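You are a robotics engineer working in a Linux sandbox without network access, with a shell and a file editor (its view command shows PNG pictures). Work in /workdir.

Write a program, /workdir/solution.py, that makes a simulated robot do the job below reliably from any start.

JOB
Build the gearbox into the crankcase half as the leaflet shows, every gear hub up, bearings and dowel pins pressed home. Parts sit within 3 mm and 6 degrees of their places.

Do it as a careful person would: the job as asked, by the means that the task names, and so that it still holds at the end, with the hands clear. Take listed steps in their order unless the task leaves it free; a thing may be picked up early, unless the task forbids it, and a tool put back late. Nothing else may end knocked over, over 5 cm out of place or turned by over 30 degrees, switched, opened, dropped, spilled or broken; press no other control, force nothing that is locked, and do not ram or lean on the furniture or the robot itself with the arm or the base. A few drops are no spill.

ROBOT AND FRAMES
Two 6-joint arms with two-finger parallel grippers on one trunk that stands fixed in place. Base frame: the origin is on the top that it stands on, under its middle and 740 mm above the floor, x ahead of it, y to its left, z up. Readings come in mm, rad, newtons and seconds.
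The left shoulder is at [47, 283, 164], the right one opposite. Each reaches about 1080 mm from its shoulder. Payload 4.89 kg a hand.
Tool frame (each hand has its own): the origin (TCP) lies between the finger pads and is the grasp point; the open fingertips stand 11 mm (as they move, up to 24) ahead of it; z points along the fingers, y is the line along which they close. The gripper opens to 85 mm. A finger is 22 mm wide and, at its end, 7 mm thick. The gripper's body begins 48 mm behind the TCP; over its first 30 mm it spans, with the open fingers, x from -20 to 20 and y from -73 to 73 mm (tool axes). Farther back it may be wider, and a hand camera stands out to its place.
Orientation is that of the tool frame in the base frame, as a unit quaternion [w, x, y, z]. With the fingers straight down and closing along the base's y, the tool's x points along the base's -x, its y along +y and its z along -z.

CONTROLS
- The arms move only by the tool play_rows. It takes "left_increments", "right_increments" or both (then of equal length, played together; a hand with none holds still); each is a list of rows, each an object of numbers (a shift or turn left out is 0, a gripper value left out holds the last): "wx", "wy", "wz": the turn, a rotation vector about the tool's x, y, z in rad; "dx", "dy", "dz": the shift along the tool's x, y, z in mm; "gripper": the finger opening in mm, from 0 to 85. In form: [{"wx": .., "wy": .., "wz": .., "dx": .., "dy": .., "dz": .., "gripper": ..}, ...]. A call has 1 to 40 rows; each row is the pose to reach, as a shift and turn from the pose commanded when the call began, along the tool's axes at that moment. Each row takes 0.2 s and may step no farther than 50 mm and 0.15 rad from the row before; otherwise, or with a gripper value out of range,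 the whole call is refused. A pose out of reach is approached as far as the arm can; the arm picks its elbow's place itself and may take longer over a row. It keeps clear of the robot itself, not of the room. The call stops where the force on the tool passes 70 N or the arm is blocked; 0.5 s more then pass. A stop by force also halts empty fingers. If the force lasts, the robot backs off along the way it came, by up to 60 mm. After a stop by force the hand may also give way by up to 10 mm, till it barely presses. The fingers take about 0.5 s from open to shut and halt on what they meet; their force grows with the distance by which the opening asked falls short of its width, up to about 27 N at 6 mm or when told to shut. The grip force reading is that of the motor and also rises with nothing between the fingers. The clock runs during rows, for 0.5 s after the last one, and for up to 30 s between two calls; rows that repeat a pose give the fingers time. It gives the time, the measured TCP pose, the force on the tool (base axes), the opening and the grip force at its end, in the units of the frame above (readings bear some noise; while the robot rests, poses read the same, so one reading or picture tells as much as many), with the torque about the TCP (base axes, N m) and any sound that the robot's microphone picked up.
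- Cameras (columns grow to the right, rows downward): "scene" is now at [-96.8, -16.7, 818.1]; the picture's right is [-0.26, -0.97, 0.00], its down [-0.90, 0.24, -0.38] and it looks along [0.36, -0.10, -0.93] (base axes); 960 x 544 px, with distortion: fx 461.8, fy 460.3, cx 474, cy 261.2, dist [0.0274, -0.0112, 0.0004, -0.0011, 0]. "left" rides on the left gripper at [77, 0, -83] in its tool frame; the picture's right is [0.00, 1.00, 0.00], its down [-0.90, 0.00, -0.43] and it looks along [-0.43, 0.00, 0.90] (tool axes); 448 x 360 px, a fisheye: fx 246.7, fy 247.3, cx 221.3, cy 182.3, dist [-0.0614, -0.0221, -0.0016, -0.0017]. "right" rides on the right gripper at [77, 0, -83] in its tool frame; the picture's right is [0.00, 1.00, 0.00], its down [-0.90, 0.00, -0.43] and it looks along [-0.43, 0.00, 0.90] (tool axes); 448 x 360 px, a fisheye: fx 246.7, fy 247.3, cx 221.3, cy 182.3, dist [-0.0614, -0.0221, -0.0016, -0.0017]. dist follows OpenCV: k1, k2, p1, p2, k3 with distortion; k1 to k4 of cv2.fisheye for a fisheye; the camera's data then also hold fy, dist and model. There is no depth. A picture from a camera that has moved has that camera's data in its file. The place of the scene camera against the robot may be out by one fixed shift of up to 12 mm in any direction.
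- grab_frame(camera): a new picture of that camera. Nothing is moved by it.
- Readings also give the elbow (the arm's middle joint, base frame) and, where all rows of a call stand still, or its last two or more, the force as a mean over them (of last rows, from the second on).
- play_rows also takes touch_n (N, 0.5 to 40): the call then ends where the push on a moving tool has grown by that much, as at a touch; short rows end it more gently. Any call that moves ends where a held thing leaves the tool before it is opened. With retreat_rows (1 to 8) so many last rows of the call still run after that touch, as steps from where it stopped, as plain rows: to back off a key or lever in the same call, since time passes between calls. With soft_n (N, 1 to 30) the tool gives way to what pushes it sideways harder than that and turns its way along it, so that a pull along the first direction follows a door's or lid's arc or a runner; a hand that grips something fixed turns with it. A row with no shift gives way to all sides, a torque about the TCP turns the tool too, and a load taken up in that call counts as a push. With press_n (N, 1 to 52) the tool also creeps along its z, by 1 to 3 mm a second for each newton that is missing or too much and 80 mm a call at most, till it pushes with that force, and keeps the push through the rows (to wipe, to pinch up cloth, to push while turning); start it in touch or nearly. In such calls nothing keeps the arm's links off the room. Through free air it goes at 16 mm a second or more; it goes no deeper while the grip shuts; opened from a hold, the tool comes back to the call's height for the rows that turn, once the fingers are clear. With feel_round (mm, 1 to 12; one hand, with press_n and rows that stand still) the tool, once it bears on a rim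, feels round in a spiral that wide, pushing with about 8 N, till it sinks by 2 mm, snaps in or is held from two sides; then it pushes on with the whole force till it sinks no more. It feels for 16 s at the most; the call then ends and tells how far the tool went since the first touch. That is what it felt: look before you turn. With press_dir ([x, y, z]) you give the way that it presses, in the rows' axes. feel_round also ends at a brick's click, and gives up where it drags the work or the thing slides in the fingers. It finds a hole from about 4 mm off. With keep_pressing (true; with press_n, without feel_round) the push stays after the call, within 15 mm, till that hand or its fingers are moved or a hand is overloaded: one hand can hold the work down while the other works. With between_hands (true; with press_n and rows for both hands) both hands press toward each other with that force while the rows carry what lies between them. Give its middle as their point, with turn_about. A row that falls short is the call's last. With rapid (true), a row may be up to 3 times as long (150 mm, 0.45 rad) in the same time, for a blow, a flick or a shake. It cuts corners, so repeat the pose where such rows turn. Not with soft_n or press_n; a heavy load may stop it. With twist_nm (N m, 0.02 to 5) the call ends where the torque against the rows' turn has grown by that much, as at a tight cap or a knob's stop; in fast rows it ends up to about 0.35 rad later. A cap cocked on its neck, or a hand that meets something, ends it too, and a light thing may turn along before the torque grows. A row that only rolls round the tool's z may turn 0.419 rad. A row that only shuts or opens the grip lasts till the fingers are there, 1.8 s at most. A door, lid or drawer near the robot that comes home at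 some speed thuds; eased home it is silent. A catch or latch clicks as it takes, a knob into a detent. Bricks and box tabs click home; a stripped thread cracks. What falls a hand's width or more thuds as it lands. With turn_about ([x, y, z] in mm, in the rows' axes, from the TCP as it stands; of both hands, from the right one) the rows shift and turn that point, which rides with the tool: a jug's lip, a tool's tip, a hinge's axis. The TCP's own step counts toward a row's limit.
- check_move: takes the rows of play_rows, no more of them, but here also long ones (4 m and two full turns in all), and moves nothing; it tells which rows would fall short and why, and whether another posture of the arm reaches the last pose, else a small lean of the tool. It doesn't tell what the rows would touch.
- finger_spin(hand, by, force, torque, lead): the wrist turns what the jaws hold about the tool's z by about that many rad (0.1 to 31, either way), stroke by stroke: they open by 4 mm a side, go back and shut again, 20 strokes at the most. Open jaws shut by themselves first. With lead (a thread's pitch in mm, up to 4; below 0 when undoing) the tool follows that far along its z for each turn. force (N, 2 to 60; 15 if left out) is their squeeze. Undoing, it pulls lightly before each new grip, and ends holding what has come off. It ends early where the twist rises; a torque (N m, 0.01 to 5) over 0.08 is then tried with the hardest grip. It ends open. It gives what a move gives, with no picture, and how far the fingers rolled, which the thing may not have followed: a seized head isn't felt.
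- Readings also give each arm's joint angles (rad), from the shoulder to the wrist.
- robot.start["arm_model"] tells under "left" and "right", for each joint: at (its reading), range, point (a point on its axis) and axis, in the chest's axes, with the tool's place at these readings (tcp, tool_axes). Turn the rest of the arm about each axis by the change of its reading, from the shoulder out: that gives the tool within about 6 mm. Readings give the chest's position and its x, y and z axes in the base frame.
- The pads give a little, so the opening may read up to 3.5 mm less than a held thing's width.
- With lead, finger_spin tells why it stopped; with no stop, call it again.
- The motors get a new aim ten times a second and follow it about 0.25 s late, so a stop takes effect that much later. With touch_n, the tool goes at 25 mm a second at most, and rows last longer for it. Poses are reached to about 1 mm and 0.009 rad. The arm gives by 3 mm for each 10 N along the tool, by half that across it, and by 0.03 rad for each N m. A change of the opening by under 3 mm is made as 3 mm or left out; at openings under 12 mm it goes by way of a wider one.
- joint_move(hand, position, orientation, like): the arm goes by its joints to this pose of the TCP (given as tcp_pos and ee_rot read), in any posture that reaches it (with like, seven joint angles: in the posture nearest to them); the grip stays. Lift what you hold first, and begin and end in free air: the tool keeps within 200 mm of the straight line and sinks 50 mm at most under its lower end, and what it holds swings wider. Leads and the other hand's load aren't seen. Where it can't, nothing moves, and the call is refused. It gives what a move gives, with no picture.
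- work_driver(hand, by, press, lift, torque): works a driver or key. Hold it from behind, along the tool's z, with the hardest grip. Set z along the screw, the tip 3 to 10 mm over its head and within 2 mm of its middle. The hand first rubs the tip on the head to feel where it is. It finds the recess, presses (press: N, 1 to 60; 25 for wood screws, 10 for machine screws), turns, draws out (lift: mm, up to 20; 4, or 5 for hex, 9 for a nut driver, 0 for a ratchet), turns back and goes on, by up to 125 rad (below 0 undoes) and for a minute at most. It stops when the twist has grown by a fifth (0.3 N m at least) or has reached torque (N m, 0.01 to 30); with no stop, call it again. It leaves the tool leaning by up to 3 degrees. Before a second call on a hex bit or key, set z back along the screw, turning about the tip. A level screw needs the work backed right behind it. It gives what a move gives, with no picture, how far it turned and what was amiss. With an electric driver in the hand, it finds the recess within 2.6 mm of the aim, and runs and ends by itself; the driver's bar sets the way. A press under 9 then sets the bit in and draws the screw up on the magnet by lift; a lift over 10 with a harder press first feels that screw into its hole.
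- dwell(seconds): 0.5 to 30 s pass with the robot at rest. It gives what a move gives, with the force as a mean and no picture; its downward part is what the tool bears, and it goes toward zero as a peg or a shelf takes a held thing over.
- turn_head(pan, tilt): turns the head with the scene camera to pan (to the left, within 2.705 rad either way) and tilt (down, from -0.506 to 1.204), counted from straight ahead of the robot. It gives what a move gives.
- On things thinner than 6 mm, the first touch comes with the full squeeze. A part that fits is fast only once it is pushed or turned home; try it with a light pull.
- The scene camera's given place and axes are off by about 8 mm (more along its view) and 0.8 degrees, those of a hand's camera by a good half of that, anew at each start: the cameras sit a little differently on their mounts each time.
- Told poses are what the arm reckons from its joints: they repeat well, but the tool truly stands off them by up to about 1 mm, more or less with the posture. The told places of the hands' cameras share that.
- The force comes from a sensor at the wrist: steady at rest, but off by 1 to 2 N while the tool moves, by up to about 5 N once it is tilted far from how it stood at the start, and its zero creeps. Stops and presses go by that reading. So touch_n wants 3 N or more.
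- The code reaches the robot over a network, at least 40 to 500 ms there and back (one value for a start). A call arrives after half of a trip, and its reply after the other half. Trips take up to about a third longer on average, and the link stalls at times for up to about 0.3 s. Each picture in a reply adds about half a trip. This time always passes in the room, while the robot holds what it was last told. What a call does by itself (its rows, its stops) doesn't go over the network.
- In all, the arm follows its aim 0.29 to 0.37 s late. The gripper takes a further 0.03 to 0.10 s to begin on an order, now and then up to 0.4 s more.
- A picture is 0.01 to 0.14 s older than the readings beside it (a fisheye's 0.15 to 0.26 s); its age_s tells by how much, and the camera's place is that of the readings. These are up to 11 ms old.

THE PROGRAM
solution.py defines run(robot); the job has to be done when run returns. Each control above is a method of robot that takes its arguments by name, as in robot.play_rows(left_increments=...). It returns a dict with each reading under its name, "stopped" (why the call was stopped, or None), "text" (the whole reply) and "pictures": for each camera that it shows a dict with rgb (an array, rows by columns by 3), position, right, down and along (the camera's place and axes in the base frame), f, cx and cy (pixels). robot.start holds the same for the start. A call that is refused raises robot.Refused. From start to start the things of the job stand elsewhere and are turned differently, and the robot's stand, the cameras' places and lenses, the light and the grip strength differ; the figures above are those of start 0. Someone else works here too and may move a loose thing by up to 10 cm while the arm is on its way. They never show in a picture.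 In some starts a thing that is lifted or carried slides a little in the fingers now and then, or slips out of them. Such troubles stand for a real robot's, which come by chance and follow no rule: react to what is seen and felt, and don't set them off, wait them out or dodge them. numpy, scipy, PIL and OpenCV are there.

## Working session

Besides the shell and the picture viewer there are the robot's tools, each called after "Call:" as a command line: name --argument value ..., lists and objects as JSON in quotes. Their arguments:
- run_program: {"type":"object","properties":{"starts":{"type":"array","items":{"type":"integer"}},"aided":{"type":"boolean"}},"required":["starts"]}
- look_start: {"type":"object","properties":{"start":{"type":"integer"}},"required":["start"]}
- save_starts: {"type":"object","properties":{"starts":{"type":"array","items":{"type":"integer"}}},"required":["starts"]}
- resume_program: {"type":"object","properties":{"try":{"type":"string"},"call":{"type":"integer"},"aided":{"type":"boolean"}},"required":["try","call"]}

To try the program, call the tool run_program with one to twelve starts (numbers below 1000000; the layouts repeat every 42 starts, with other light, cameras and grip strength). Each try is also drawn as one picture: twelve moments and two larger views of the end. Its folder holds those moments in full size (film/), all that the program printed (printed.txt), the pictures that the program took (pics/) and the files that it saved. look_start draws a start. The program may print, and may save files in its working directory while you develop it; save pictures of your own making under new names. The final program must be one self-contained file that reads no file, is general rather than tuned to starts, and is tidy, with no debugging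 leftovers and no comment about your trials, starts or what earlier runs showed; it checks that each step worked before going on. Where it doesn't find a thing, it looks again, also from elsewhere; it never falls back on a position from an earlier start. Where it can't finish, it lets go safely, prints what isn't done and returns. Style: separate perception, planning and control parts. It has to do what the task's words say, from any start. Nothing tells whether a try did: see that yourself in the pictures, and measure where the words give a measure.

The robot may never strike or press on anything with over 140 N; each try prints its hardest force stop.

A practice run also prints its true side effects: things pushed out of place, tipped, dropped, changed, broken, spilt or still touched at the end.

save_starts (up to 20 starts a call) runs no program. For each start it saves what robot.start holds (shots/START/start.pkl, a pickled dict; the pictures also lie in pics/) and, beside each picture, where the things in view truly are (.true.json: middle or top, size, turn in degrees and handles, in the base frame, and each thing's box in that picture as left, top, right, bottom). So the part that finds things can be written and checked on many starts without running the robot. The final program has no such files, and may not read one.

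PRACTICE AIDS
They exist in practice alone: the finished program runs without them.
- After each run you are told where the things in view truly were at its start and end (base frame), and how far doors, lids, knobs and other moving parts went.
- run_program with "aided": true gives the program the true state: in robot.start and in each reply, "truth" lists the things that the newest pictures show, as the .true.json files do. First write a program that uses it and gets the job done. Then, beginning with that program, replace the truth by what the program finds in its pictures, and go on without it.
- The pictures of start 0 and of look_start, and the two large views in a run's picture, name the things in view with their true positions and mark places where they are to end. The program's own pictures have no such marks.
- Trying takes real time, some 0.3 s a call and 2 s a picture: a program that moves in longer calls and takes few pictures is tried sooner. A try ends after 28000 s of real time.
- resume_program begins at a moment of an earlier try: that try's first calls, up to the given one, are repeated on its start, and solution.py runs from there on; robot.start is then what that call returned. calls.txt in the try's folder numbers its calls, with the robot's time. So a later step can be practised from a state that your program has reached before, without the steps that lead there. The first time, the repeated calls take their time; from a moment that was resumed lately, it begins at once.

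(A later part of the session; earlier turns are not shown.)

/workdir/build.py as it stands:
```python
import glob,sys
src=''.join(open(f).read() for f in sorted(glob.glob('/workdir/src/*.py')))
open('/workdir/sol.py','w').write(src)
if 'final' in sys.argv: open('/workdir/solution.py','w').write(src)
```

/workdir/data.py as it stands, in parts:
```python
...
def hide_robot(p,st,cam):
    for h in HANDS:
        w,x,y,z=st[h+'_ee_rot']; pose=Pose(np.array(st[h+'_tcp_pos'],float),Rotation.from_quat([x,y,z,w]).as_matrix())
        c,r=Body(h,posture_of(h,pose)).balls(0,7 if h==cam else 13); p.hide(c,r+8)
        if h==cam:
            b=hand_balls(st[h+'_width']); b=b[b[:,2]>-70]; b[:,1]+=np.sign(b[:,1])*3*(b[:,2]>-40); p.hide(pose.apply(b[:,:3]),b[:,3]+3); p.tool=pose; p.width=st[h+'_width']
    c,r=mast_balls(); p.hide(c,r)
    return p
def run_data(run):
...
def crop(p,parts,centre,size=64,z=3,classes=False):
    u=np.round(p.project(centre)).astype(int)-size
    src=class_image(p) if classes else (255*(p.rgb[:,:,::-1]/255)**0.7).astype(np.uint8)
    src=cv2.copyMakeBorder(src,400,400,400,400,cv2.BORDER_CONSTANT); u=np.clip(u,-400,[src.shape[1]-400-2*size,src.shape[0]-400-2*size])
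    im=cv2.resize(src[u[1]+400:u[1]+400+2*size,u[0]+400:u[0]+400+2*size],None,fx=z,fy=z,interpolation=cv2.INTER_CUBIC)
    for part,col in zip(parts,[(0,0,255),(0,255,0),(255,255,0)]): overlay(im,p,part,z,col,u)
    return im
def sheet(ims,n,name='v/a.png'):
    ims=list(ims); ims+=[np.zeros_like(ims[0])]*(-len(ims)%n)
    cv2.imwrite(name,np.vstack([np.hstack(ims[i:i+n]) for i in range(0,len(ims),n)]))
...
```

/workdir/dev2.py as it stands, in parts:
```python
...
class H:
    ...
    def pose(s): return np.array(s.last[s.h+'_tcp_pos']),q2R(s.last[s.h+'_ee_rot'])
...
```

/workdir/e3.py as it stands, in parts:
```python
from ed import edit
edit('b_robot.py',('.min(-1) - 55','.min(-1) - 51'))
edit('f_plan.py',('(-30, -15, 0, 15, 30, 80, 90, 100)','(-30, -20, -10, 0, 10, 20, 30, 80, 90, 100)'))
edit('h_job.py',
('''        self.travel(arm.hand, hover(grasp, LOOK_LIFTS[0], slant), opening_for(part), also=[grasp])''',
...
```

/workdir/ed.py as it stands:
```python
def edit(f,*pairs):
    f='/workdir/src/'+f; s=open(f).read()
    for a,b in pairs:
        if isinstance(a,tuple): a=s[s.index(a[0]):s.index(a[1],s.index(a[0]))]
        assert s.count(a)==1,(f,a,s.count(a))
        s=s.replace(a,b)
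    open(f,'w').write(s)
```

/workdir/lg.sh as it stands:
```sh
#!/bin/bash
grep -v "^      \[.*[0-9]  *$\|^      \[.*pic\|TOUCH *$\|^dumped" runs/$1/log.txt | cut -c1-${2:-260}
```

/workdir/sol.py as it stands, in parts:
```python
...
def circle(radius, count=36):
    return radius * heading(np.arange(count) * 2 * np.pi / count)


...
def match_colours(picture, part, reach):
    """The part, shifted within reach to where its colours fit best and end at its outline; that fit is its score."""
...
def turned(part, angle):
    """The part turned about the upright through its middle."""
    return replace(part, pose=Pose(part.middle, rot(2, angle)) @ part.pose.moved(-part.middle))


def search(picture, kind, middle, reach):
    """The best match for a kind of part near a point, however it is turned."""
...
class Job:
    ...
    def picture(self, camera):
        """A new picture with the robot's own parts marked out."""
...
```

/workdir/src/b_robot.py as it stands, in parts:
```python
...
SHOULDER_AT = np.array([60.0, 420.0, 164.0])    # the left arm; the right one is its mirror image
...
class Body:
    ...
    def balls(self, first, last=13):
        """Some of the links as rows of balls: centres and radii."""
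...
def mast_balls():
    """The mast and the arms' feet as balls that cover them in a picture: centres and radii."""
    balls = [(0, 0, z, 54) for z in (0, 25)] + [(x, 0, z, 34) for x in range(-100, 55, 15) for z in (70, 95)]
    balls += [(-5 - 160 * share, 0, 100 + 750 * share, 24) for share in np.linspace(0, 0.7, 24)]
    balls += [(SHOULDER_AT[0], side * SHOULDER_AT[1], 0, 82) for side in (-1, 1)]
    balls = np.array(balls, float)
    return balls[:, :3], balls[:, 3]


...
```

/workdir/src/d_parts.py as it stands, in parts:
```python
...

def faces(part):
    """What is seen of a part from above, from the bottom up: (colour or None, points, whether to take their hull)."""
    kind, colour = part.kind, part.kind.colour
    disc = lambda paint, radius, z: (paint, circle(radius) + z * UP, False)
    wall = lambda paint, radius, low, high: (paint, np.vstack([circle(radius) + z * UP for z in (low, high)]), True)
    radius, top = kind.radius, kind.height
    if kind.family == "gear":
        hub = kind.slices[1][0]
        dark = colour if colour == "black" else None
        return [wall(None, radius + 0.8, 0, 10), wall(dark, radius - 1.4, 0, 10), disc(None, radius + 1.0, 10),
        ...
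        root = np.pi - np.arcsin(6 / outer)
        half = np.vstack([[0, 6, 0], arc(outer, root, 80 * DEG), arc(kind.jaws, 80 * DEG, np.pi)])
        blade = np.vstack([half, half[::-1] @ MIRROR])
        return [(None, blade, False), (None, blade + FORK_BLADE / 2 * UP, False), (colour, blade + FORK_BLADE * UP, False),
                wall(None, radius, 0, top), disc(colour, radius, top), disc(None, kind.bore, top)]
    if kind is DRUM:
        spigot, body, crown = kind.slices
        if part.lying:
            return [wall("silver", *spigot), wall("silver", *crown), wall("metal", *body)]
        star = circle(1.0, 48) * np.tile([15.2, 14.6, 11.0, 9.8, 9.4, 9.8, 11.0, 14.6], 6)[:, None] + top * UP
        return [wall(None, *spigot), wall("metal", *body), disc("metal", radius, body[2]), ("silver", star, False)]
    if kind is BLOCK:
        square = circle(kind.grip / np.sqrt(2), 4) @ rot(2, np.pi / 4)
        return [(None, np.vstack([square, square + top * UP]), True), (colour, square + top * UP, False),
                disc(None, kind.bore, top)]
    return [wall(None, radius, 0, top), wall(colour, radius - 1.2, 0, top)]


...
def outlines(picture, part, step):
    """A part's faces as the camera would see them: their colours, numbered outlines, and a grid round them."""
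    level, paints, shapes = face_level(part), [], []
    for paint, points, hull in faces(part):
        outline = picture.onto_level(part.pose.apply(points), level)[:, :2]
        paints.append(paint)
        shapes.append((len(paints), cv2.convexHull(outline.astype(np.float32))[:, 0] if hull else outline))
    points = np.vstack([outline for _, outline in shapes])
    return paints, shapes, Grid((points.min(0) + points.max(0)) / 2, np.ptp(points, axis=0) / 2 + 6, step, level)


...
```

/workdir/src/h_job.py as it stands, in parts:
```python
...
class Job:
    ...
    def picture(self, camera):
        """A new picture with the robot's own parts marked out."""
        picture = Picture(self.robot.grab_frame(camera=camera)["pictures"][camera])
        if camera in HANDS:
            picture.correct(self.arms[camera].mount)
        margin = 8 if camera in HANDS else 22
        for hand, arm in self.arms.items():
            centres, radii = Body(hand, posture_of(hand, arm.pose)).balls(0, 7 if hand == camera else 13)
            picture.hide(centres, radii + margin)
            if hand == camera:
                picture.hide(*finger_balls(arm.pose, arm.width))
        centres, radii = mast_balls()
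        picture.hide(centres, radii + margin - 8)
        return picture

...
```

View /workdir/v/a.png

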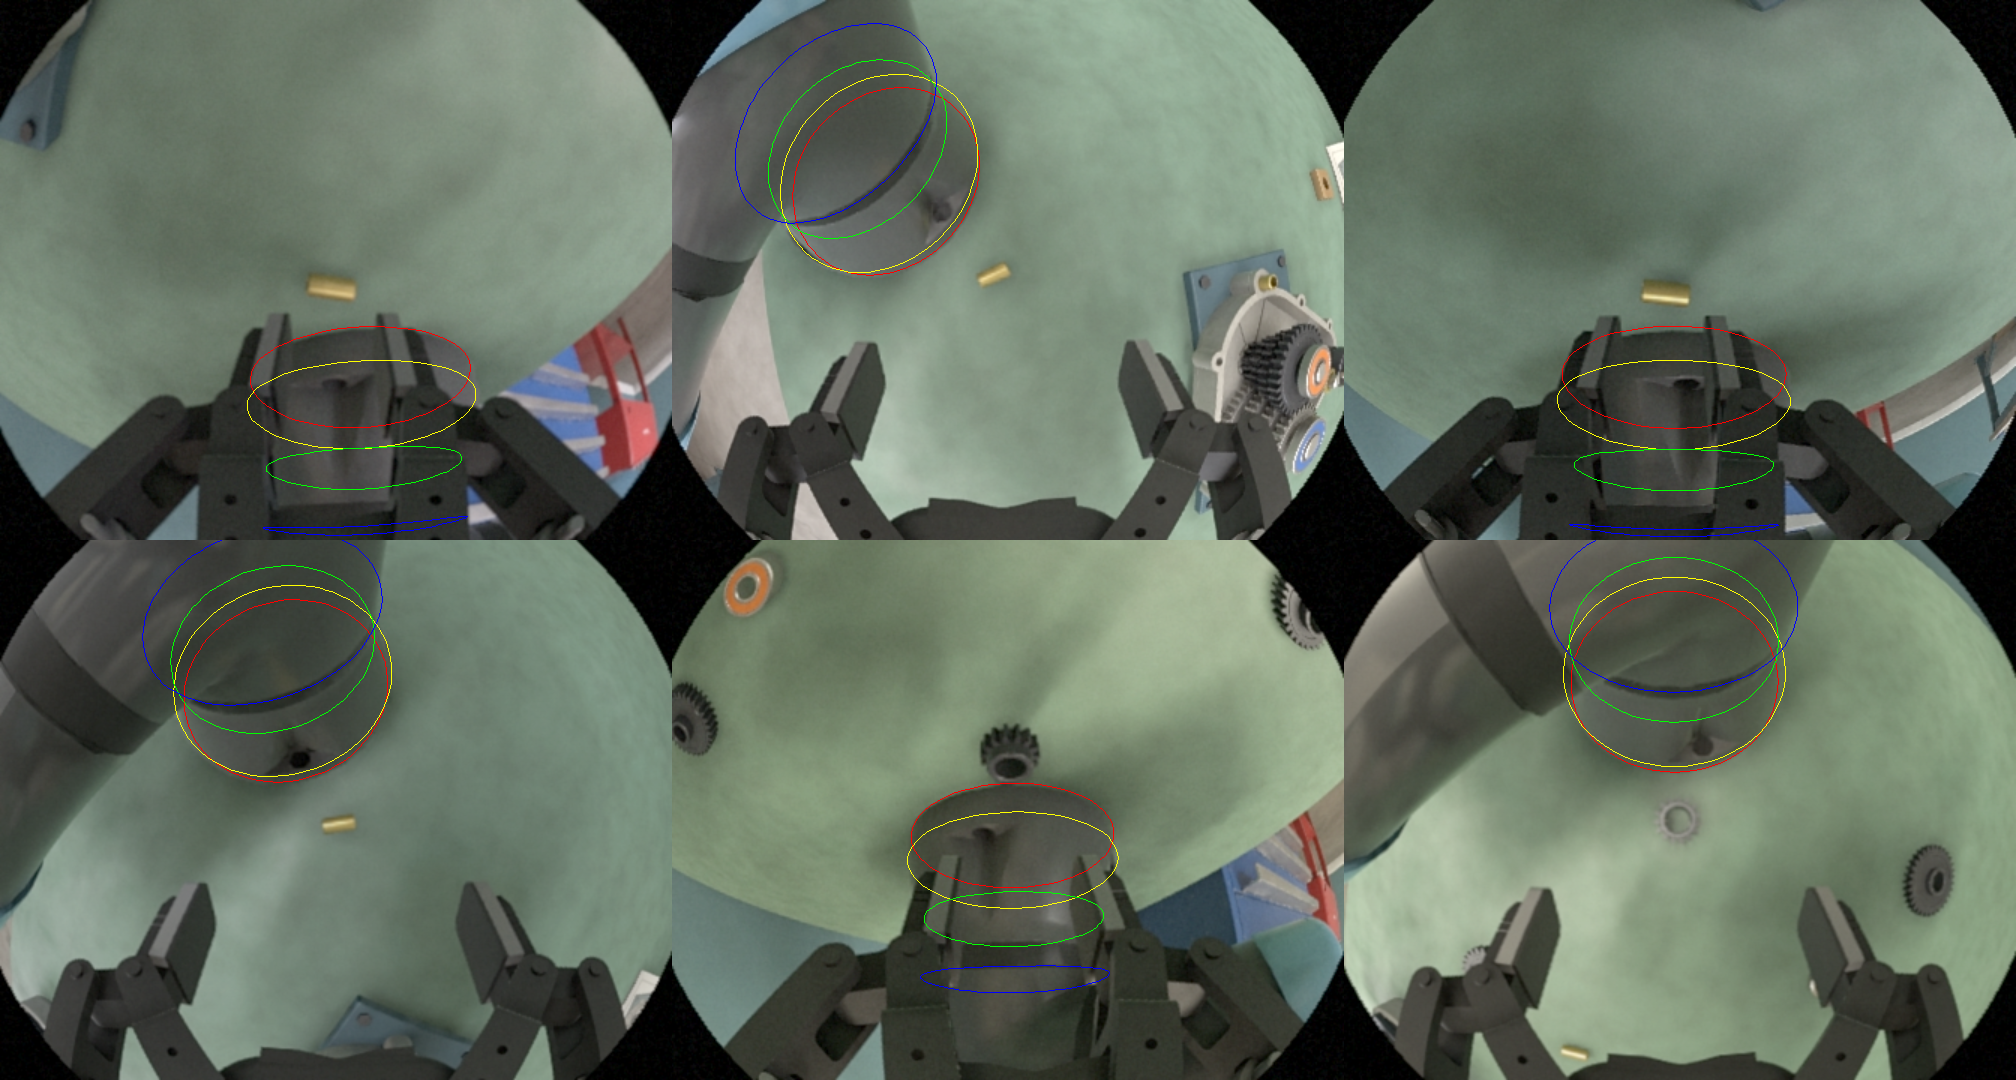

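```bash
cd /workdir && python - <<'E'
from ed import edit
edit('b_robot.py',("""    balls += [(SHOULDER_AT[0], side * SHOULDER_AT[1], 0, 82) for side in (-1, 1)]
""","""    foot = [(0, 0, z, 68) for z in (60, 100, 140, 184)] + [(x, y, 10, 14) for x, y, _ in circle(64, 30)]
    foot += [(x, y, 26, 34) for x, y, _ in circle(42, 12)]
    balls += [(SHOULDER_AT[0] + x, side * SHOULDER_AT[1] + y, z, radius) for x, y, z, radius in foot for side in (-1, 1)]
"""))
edit('h_job.py',(".balls(0, 7 if hand == camera else 13)",".balls(1, 7 if hand == camera else 13)"))
E
sed -i 's/balls(0,7 if h==cam else 13)/balls(1,7 if h==cam else 13)/' data.py
python build.py; cat > b2.py <<'E'
from data import *
ims=[]
for run in ('023_start45','023_start57','023_start56'):
    shots,M,pic=run_data(run)
    ss=[s for s in shots if s['tag'].startswith('look') and s['cam']!='scene'][-1:]+[s for s in shots if s['tag']=='survey' and s['cam']!='scene'][-1:]
    for s in ss:
        p=pic(s); im=(255*(p.rgb[:,:,::-1]/255)**0.7).astype(np.uint8); im[p.usable==0]=im[p.usable==0]*0.6+[0,0,70]; ims.append(im)
sheet(ims,3)
E
python b2.py; ./lg.sh 023_start76 220 | sed -n '/shift drum/,$p' | head -70
```

```text
shift drum: right fit cost 0.0 at [ 325.8 -289.9   35. ] drop 0.0 tilt 0 cpu 0 t 614.2
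   found 0.8 [-0.8 -0.4  0. ] -20.5 grasp z 63.6 n 6
   inhand [-1.9  0.2  0.3] 0 0.0
   DROP low shift drum tcp [ 74.6   0.1 106.5] [(array([74.7, -0.2, 58. ]), 1, -24.0)]
   proud -5.8 [ 0.7 -0.2  0.7]
the shift drum is not in its place; trying again
   look_at [ 344.6 -181.7    0. ]
      [393] r n14 [378.1, -209.8, 123.7] F [-0.2, 0.1, 0.6] w 85.3 t 659.3  thud
   look_at [  68.1 -204.6    0. ]
   stock 6 dopiL:0.89/0.8/1 laba:0.75/1.0/1 wobl:0.74/1.3 dopi?L:0.64/1.7/3 smba:0.62/1.1/1 shdr?L:0.59/1.0/1
   survey cpu 7
shift drum: right SHIFT cost 12.0 at [  59.  -182.1   16. ] drop 0.0 tilt 10 cpu 8 t 664.5
   found 0.48 [-0.2 -0.2 -0. ] -0.1 grasp z 28.4 n 6
shift drum: right fit cost 2.6 at [184.2  48.1  16. ] drop 0.0 tilt 35 cpu 1 t 712.5
   stock 6 dopiL:0.89/0.8/1 dopiL:0.89/1.3/3 laba:0.75/1.0/1 wobl:0.74/1.3 smba:0.62/1.1/1 shdr?L:0.33/1.1/24!!!
the shift drum is not where it was; trying again
shift drum: right fit cost 2.8 at [184.8  70.7  16. ] drop 0.0 tilt 35 cpu 1 t 720.5
   stock 6 dopiL:0.91/1.1/3 dopiL:0.85/1.4/1 laba:0.75/1.0/1 wobl:0.74/1.3 smba:0.62/1.1/1 shdr?L:0.41/0.9/18!!!
the shift drum is not where it was; trying again
shift drum: right fit cost 3.4 at [186.2  65.2  16. ] drop 0.0 tilt 35 cpu 1 t 724.7
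   stock 6 dopiL:0.91/1.2/2 dopiL:0.83/1.4/1 laba:0.75/1.0/1 wobl:0.74/1.3 smba:0.62/1.1/1 shdr?L:0.39/0.9/18!!!
the shift drum is not where it was; trying again
shift drum: right fit cost 3.4 at [186.  65.  16.] drop 0.0 tilt 35 cpu 1 t 729.3
   stock 6 dopiL:0.89/1.2/2 dopiL:0.83/1.4/1 laba:0.75/1.0/1 wobl:0.74/1.3 smba:0.62/1.1/1 shdr?L:0.40/0.9/19!!!
the shift drum is not where it was; trying again
shift drum: right fit cost 3.4 at [185.9  65.6  16. ] drop 0.0 tilt 35 cpu 1 t 733.9
   stock 6 dopiL:0.89/1.2/2 dopiL:0.86/1.4/1 laba:0.75/1.0/1 wobl:0.74/1.3 smba:0.62/1.1/1 shdr?L:0.38/0.9/20!!!
the shift drum is not where it was; trying again
shift drum: right fit cost 3.4 at [186.   66.5  16. ] drop 0.0 tilt 35 cpu 0 t 738.8
   stock 6 dopiL:0.90/1.2/3 dopiL:0.86/1.4/1 laba:0.75/1.0/1 wobl:0.74/1.3 smba:0.62/1.1/1 shdr?L:0.40/0.9/19!!!
the shift drum is not where it was; trying again
shift drum: right fit cost 3.4 at [186.   65.6  16. ] drop 0.0 tilt 35 cpu 0 t 743.5
   stock 6 dopiL:0.91/1.2/3 dopiL:0.86/1.4/1 laba:0.75/1.0/1 wobl:0.74/1.3 smba:0.62/1.1/1 shdr?L:0.39/0.9/19!!!
the shift drum is not where it was; trying again
shift drum: right fit cost 3.4 at [186.2  65.8  16. ] drop 0.0 tilt 35 cpu 1 t 747.8
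   stock 6 dopiL:0.92/1.2/3 dopiL:0.86/1.4/1 laba:0.75/1.0/1 wobl:0.74/1.3 smba:0.62/1.1/1 shdr?L:0.39/0.9/19!!!
the shift drum is not where it was; trying again
shift drum: right fit cost 3.4 at [186.3  66.   16. ] drop 0.0 tilt 35 cpu 1 t 752.2
   stock 6 dopiL:0.92/1.2/3 dopiL:0.86/1.4/1 laba:0.75/1.0/1 wobl:0.74/1.3 smba:0.62/1.1/1 shdr?L:0.40/0.9/19!!!
the shift drum is not where it was; trying again
shift drum: right fit cost 3.4 at [186.3  65.9  16. ] drop 0.0 tilt 35 cpu 1 t 756.3
   stock 6 dopiL:0.91/1.2/3 dopiL:0.85/1.4/1 laba:0.75/1.0/1 wobl:0.74/1.3 smba:0.62/1.1/1 shdr?L:0.40/0.9/19!!!
the shift drum is not where it was; trying again
GIVEN UP shift drum the shift drum could not be fitted
small ball bearing: right fit cost 0.0 at [378.2 -97.    5. ] drop 0.0 tilt 0 cpu 0 t 760.6
   found 0.71 [0.2 0.4 0. ] False grasp z 26.1 n 5
   DROP over small ball bearing tcp [  0.5  26.4 147.1] [(array([ -0.3,  26.8, 109. ]), 13, -47.0)]
   proud 10.3 [ 0.6 -0.3  0.5]
      [456] r n8 [206.1, -164.9, 129.3] F [-6.1, -2.5, 34.9] w 15.9 t 794.8  snap
      [458] r n4 [205.1, -165.9, 140.9] F [0.2, 0.7, 0.2] w 18.0 t 797.1 !!STOP stopped in row 4 (right hand): the held thing left the tool; the commanded pose is now the measured one 
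large ball bearing: right fit cost 0.0 at [ 379.5 -387.7    6. ] drop 0.0 tilt 0 cpu 0 t 798.2
   found 0.83 [-0.4 -0.6  0. ] False grasp z 25.2 n 4
      [470] r n11 [293.3, -268.7, 169.5] F [0.5, -0.2, 1.0] w 49.9 t 815.0  thud
   DROP mid large ball bearing tcp [ 88.2 -76.9 169.5] [(array([104.7, -91.2,   6. ]), 0, -58.0)]
the large ball bearing was dropped; trying again
   look_at [ 310.8 -284.1    0. ]
   stock 4 dopiL:0.85/1.4/1 dopiL:0.81/1.3/2 wobl:0.74/1.3 laba:0.66/1.0/1
   survey cpu 1
large ball bearing: right fit cost 0.0 at [ 311.2 -283.1    6. ] drop 0.0 tilt 0 cpu 1 t 827.4
   found 0.78 [ 0.3 -0.4  0. ] False grasp z 25.2 n 4
   inhand [0.6 0.5 0.1] 0 0.0
   lowered in 8 calls
   proud 1.1 [0.6 0.4 0.7]
      [508] r n9 [204.9, -218.1, 130.9] F [-5.0, -5.4, 32.4] w 23.5 t 871.9  snap
dowel pin: left fit cost 2.9 at [302.3  52.6   5. ] drop 0.0 tilt 45 cpu 3 t 874.7
   found 0.82 [-0.1 -0.7 -0. ] -0.5 grasp z 26.3 n 3
   inhand [ 0.   1.3 -1. ] 179 0.0
   lowered in 6 calls
   proud 0.8 [0.3 0.2 0.8]
      [542] r n9 [205.4, -108.6, 83.7] F [-4.8, -2.5, 32.0] w 0.0 t 932.5  snap
```

View /workdir/v/a.png

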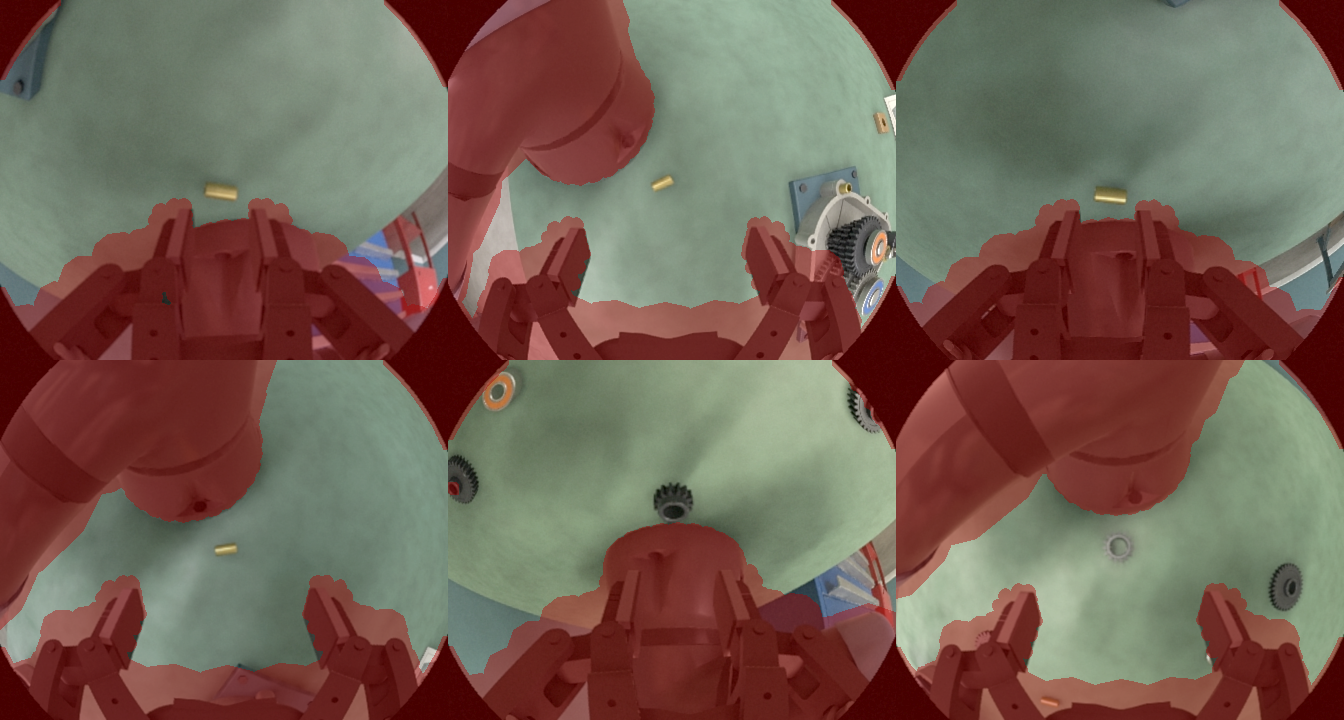

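```bash
cd /workdir && cat > b3.py <<'E'
from data import *
ims=[]
shots,M,pic=run_data('023_start76')
ss=[s for s in shots if s['tag']=='look shift drum' and s['cam']!='scene']
for s in ss[2:8]:
    p=pic(s); t=[q for q in p.truth if q.kind is DRUM][0]
    f=search(p,DRUM,t.middle,22); print(t.middle,t.yaw/DEG,f.score,f.middle-t.middle,f.yaw/DEG,f.lying,[match_colours(p,turned(t,a),3).score for a in (0,np.pi)])
    ims+=[crop(p,[f],t.middle,80,2),crop(p,[],t.middle,80,2,True)]
sheet(ims,4)
E
python b3.py
```

```text
[  58. -182.   16.] 37.000000000000014 0.5140967965126038 [0.8 0.5 0. ] -144.50000000000003 True [0.46318718791007996, 0.5281999707221985]
[  58. -182.   16.] 37.000000000000014 0.4793337285518646 [-0.7 -0.4  0. ] -144.50000000000003 True [0.35325685143470764, 0.4969709813594818]
[184.  47.  16.] 85.99999999999999 0.3327360153198242 [ 0.6 23.5  0. ] -91.0 True [0.25268709659576416, 0.2942051887512207]
[184.  47.  16.] 85.99999999999999 0.40401145815849304 [ 2.2 17.9  0. ] -95.5 True [0.26057499647140503, 0.3083558678627014]
[184.  47.  16.] 85.99999999999999 0.3888307511806488 [ 2.  17.9  0. ] -95.5 True [0.2443254590034485, 0.30201900005340576]
[184.  47.  16.] 85.99999999999999 0.40187713503837585 [ 2.  18.4  0. ] -95.5 True [0.24906663596630096, 0.3043762445449829]
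```

View /workdir/v/a.png

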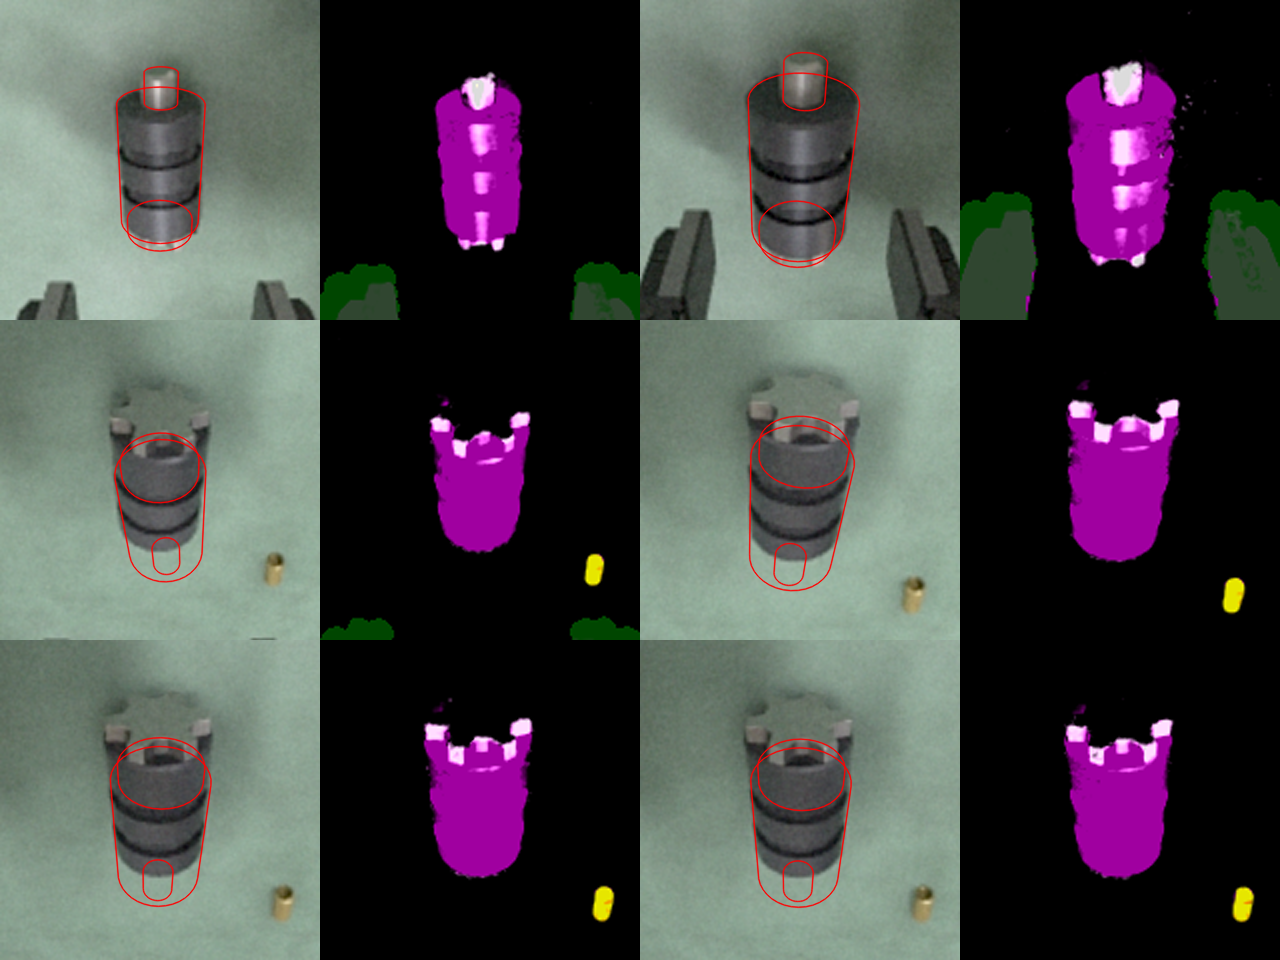

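```bash
cd /workdir && python - <<'E'
from ed import edit
edit('d_parts.py',("def faces(part):\n    \"\"\"What is seen of a part from above, from the bottom up: (colour or None, points, whether to take their hull).\"\"\"",
"def faces(part, eye):\n    \"\"\"What is seen of a part from above, from the back on: (colour or None, points, whether to take their hull).\"\"\""),
("""            return [wall("silver", *spigot), wall("silver", *crown), wall("metal", *body)]
""","""            # The end that faces the eye mirrors the table.
            far, near, end = (spigot, crown, top) if (eye - part.middle) @ part.pose.R[:, 2] > 0 else (crown, spigot, 0)
            return [wall("silver", *far), wall("metal", *body), wall("silver", *near), disc(None, near[0], end)]
"""),("in faces(part):","in faces(part, picture.pose.p):"))
E
sed -i 's/in faces(part):/in faces(part,p.pose.p):/' data.py; python build.py; python b3.py; ./lg.sh 023_start69 240 | sed -n '/shift fork/,$p' | head -90
```

```text
[  58. -182.   16.] 37.000000000000014 0.5490635633468628 [1.  0.7 0. ] -140.0 True [0.4168727397918701, 0.5584525465965271]
[  58. -182.   16.] 37.000000000000014 0.5346251726150513 [0.5 0.2 0. ] -144.50000000000003 True [0.41082602739334106, 0.5496587157249451]
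[184.  47.  16.] 85.99999999999999 0.4973897337913513 [ 0.8 -2.5  0. ] -95.5 True [0.27429676055908203, 0.5249675512313843]
[184.  47.  16.] 85.99999999999999 0.5677594542503357 [ 1.1 -1.5  0. ] -95.5 True [0.31328171491622925, 0.6025351285934448]
[184.  47.  16.] 85.99999999999999 0.5395604968070984 [ 0.7 -2.8  0. ] -95.5 True [0.2918156683444977, 0.5679343938827515]
[184.  47.  16.] 85.99999999999999 0.5491044521331787 [ 0.5 -2.5  0. ] -95.5 True [0.29209887981414795, 0.574716329574585]
wide shift fork: right fit cost 0.0 at [386.7 -21.1   8. ] drop 0.0 tilt 0 cpu 1 t 348.9
   found 0.78 [ 0.9 -0.6  0. ] 0.1 grasp z 29.9 n 12
   DROP over wide shift fork tcp [ 44.9  -0.2 150.5] [(array([44.8,  1.3, 36. ]), 90, -84.0)]
   proud -7.1 [-0.2 -0.5  0.1]
the wide shift fork is not in its place; trying again
   look_at [ 344.5 -141.4    0. ]
   look_at [144.5  58.6   0. ]
   look_at [  64.5 -261.4    0. ]
   look_at [ 364.5 -361.4    0. ]
   look_at [384.5 158.6   0. ]
   look_at [-35.5 -21.4   0. ]
   look_at [ 244.5 -181.4    0. ]
   look_at [  44.5 -441.4    0. ]
   look_at [264.5 -21.4   0. ]
   look_at [-155.5  138.6    0. ]
   look_at [ 84.5 358.6   0. ]
   look_at [ 424.5 -101.4    0. ]
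   look_at [  64.5 -381.4    0. ]
   look_at [644.5 278.6   0. ]
      [238] l n20 [582.6, 274.5, 168.2] F [-0.5, -1.8, 0.7] w 79.9 t 489.6 !!STOP stopped in row 19 (left hand): the force on the tool passed its limit at 70 N (the readings are from after the 
      [240] l n12 [578.4, 263.2, 235.3] F [-2.1, -2.7, 0.1] w 84.2 t 492.8 !!STOP stopped in row 6 (left hand): the force on the tool passed its limit at 70 N (the readings are from after the  
      [242] l n12 [583.8, 317.1, 125.5] F [-2.4, -2.5, 1.3] w 85.0 t 497.5 !!STOP stopped in row 12 (left hand): the force on the tool passed its limit at 70 N (the readings are from after the 
      [245] l n18 [581.6, 339.7, 95.4] F [-2.6, -0.3, 1.3] w 80.6 t 508.9 !!STOP stopped in row 16 (left hand): the force on the tool passed its limit at 70 N (the readings are from after the 
      [249] l n13 [594.9, 421.6, 104.0] F [-0.2, -0.8, 0.7] w 85.3 t 531.4 !!STOP stopped in row 12 (left hand): the force on the tool passed its limit at 70 N (the readings are from after the 
      [251] l n14 [591.2, 355.2, 109.5] F [-2.0, -1.4, 1.9] w 85.3 t 535.9 !!STOP stopped in row 10 (left hand): the force on the tool passed its limit at 70 N (the readings are from after the 
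      [253] l n16 [589.2, 346.7, 158.3] F [-0.1, -1.1, 0.3] w 85.0 t 540.3 !!STOP stopped in row 7 (left hand): the force on the tool passed its limit at 70 N (the readings are from after the  
   look_at [-155.5 -341.4    0. ]
      [258] r n16 [-100.0, -264.6, 175.7] F [-0.1, -0.6, 0.3] w 85.3 t 556.0  !!SHORT row 14 (row 14: the arm would meet the robot's body; short by 29.0 mm and 0.052 rad) 
      [260] r n11 [-129.9, -298.3, 142.0] F [-0.8, -0.5, 0.3] w 85.3 t 560.5  !!SHORT row 10 (row 10: the arm would meet the robot's body; short by 6.0 mm and 0.017 rad) 
   look_at [24.5 18.6  0. ]
   look_at [384.5 478.6   0. ]
      [269] l n13 [320.9, 462.8, 592.9] F [0.1, -0.1, -0.2] w 85.3 t 611.1  !!SHORT row 11 (row 11: the arm would meet the other arm; short by 39.0 mm and 0.087 rad) 
      [271] l n10 [309.6, 437.1, 624.4] F [0.4, 0.1, -0.2] w 85.3 t 615.0  !!SHORT row 8 (row 8: the arm would meet the other arm; short by 31.0 mm and 0.07 rad) 
      [273] l n9 [299.3, 414.5, 646.7] F [0.3, 0.1, -0.3] w 85.3 t 618.8  !!SHORT row 7 (row 7: the arm would meet the other arm; short by 32.0 mm and 0.035 rad) 
      [275] l n8 [292.2, 404.7, 656.7] F [1.0, -0.5, -0.1] w 85.3 t 631.3  !!SHORT row 5 (row 5: the arm would meet the other arm; short by 4.0 mm and 0.0 rad) 
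      [277] l n11 [287.5, 396.2, 665.1] F [0.5, 0.0, 0.2] w 85.3 t 634.9  !!SHORT row 6 (row 6: the arm would meet the other arm; short by 16.0 mm and 0.017 rad) 
      [279] l n10 [342.0, 421.4, 620.0] F [0.9, -0.1, 0.0] w 85.3 t 639.0  !!SHORT row 8 (row 8: the arm would meet the other arm; short by 31.0 mm and 0.0 rad) 
   look_at [  4.5 458.6   0. ]
      [284] l n26 [6.7, 536.4, 359.6] F [0.6, -1.5, 0.7] w 85.3 t 662.2  !!SHORT row 21 (row 21: the arm would meet the other arm; short by 22.0 mm and 0.0 rad) 
   look_at [304.5 -81.4   0. ]
   look_at [ 444.5 -221.4    0. ]
   stock 11 nash:0.68/1.4/2 labl:0.89/1.3/1 smsi:0.85/1.2/2 XLbl:0.84/0.9/2 XSsi:0.80/0.9/1 shdr:0.76/1.2/3 laba:0.73/0.9/0 wobl:0.70/1.3 dopi?L:0.65/1.3/1 smba:0.55/1.4/1 dopi?L:0.52/1.2/2
   survey cpu 82
GIVEN UP wide shift fork the wide shift fork is not to be found
large black gear: right fit cost 0.0 at [293.3  57.4   8.5] drop 0.0 tilt 0 cpu 1 t 677.9
   found 0.91 [ 0.5 -0.3  0.5] False grasp z 34.3 n 11
   inhand [-0.1  0.4  0.7] 0 0.0
   lowered in 5 calls
   proud -0.7 [0.1 0.1 1. ]
small silver gear: right SHIFT cost 12.0 at [ 286.1 -476.4    8.5] drop 0.0 tilt 10 cpu 4 t 723.2
   found 0.84 [ 0.9 -0.9  0.5] False grasp z 35.3 n 10
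small silver gear: right fit cost 0.0 at [ 383.5 -491.6    8.5] drop 0.0 tilt 0 cpu 0 t 760.5
   found 0.83 [ 1.5 -0.   0.5] False grasp z 33.7 n 10
   inhand [-0.6 -0.2  0.8] 0 0.0
   lowered in 5 calls
   proud -0.4 [ 0.5 -0.6  1.5]
narrow shift fork: right fit cost 0.0 at [162.6 146.8   8. ] drop 0.0 tilt 0 cpu 1 t 806.7
   found 0.74 [1.5 1.1 0. ] 0.0 grasp z 29.9 n 9
   inhand [-0.  -0.9  0.1] 0 1
   DROP low narrow shift fork tcp [ 45.6  -0.2 147.5] [(array([25.8, 11.3, 90. ]), 21, 150.0)]
   proud 18.7 [ 0.2 -0.8  0.6]
   !!REWORK
   proud 3.7 [0.1 0.  0.8]
      [498] r n4 [248.7, -91.0, 136.7] F [-1.2, -0.2, -0.8] w 14.4 t 973.4 !!STOP stopped in row 4 (right hand): the held thing left the tool; the commanded pose is now the measured one 
largest black gear: right SHIFT slant cost 13.8 at [121.  267.8   8.5] drop 0.0 tilt 10 cpu 4 t 974.8
   found 0.9 [-0.   0.2  0.5] False grasp z 35.8 n 8
largest black gear: right fit cost 0.0 at [264.6 148.6   8.5] drop 0.0 tilt 0 cpu 0 t 1008.7
   found 0.89 [1.  0.1 0.5] False grasp z 34.3 n 8
   inhand [-0.  -0.4  1.1] 0 0.0
   DROP low largest black gear tcp [ -0.4  25.5 150.2] [(array([ 0.8, 25.3, 91. ]), 4, 180.0)]
   proud 5.0 [ 0.3 -0.1  1.6]
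   !!REWORK
   lowered in 4 calls
   proud 3.6 [-0.3 -0.6  1.5]
   !!REWORK
   lowered in 4 calls
   proud 4.1 [ 0.2 -0.3  0.9]
   !!REWORK
   lowered in 4 calls
Stopped: the largest black gear does not go home.
Not done: largest black gear, smallest silver gear, shift drum, small ball bearing, large ball bearing, dowel pin, dowel pin
VERDICT ['XSbl:unseen', 'wish:[ 19.6  13.3 -25. ] 90 -84.0', 'nash:[1.6 0.5 7. ] 1 146.0', 'XLbl:[ 0.7 -0.9  5.5] 1 180.0', 'XSsi:[-116.2 -114.4  -76.5] 0 58.0', 'shdr:[-67.8 151.4 -23. ] 0 -104.0', 'smba:[ -2.3 305.1 -95. ] 0 154.0', 'laba
```

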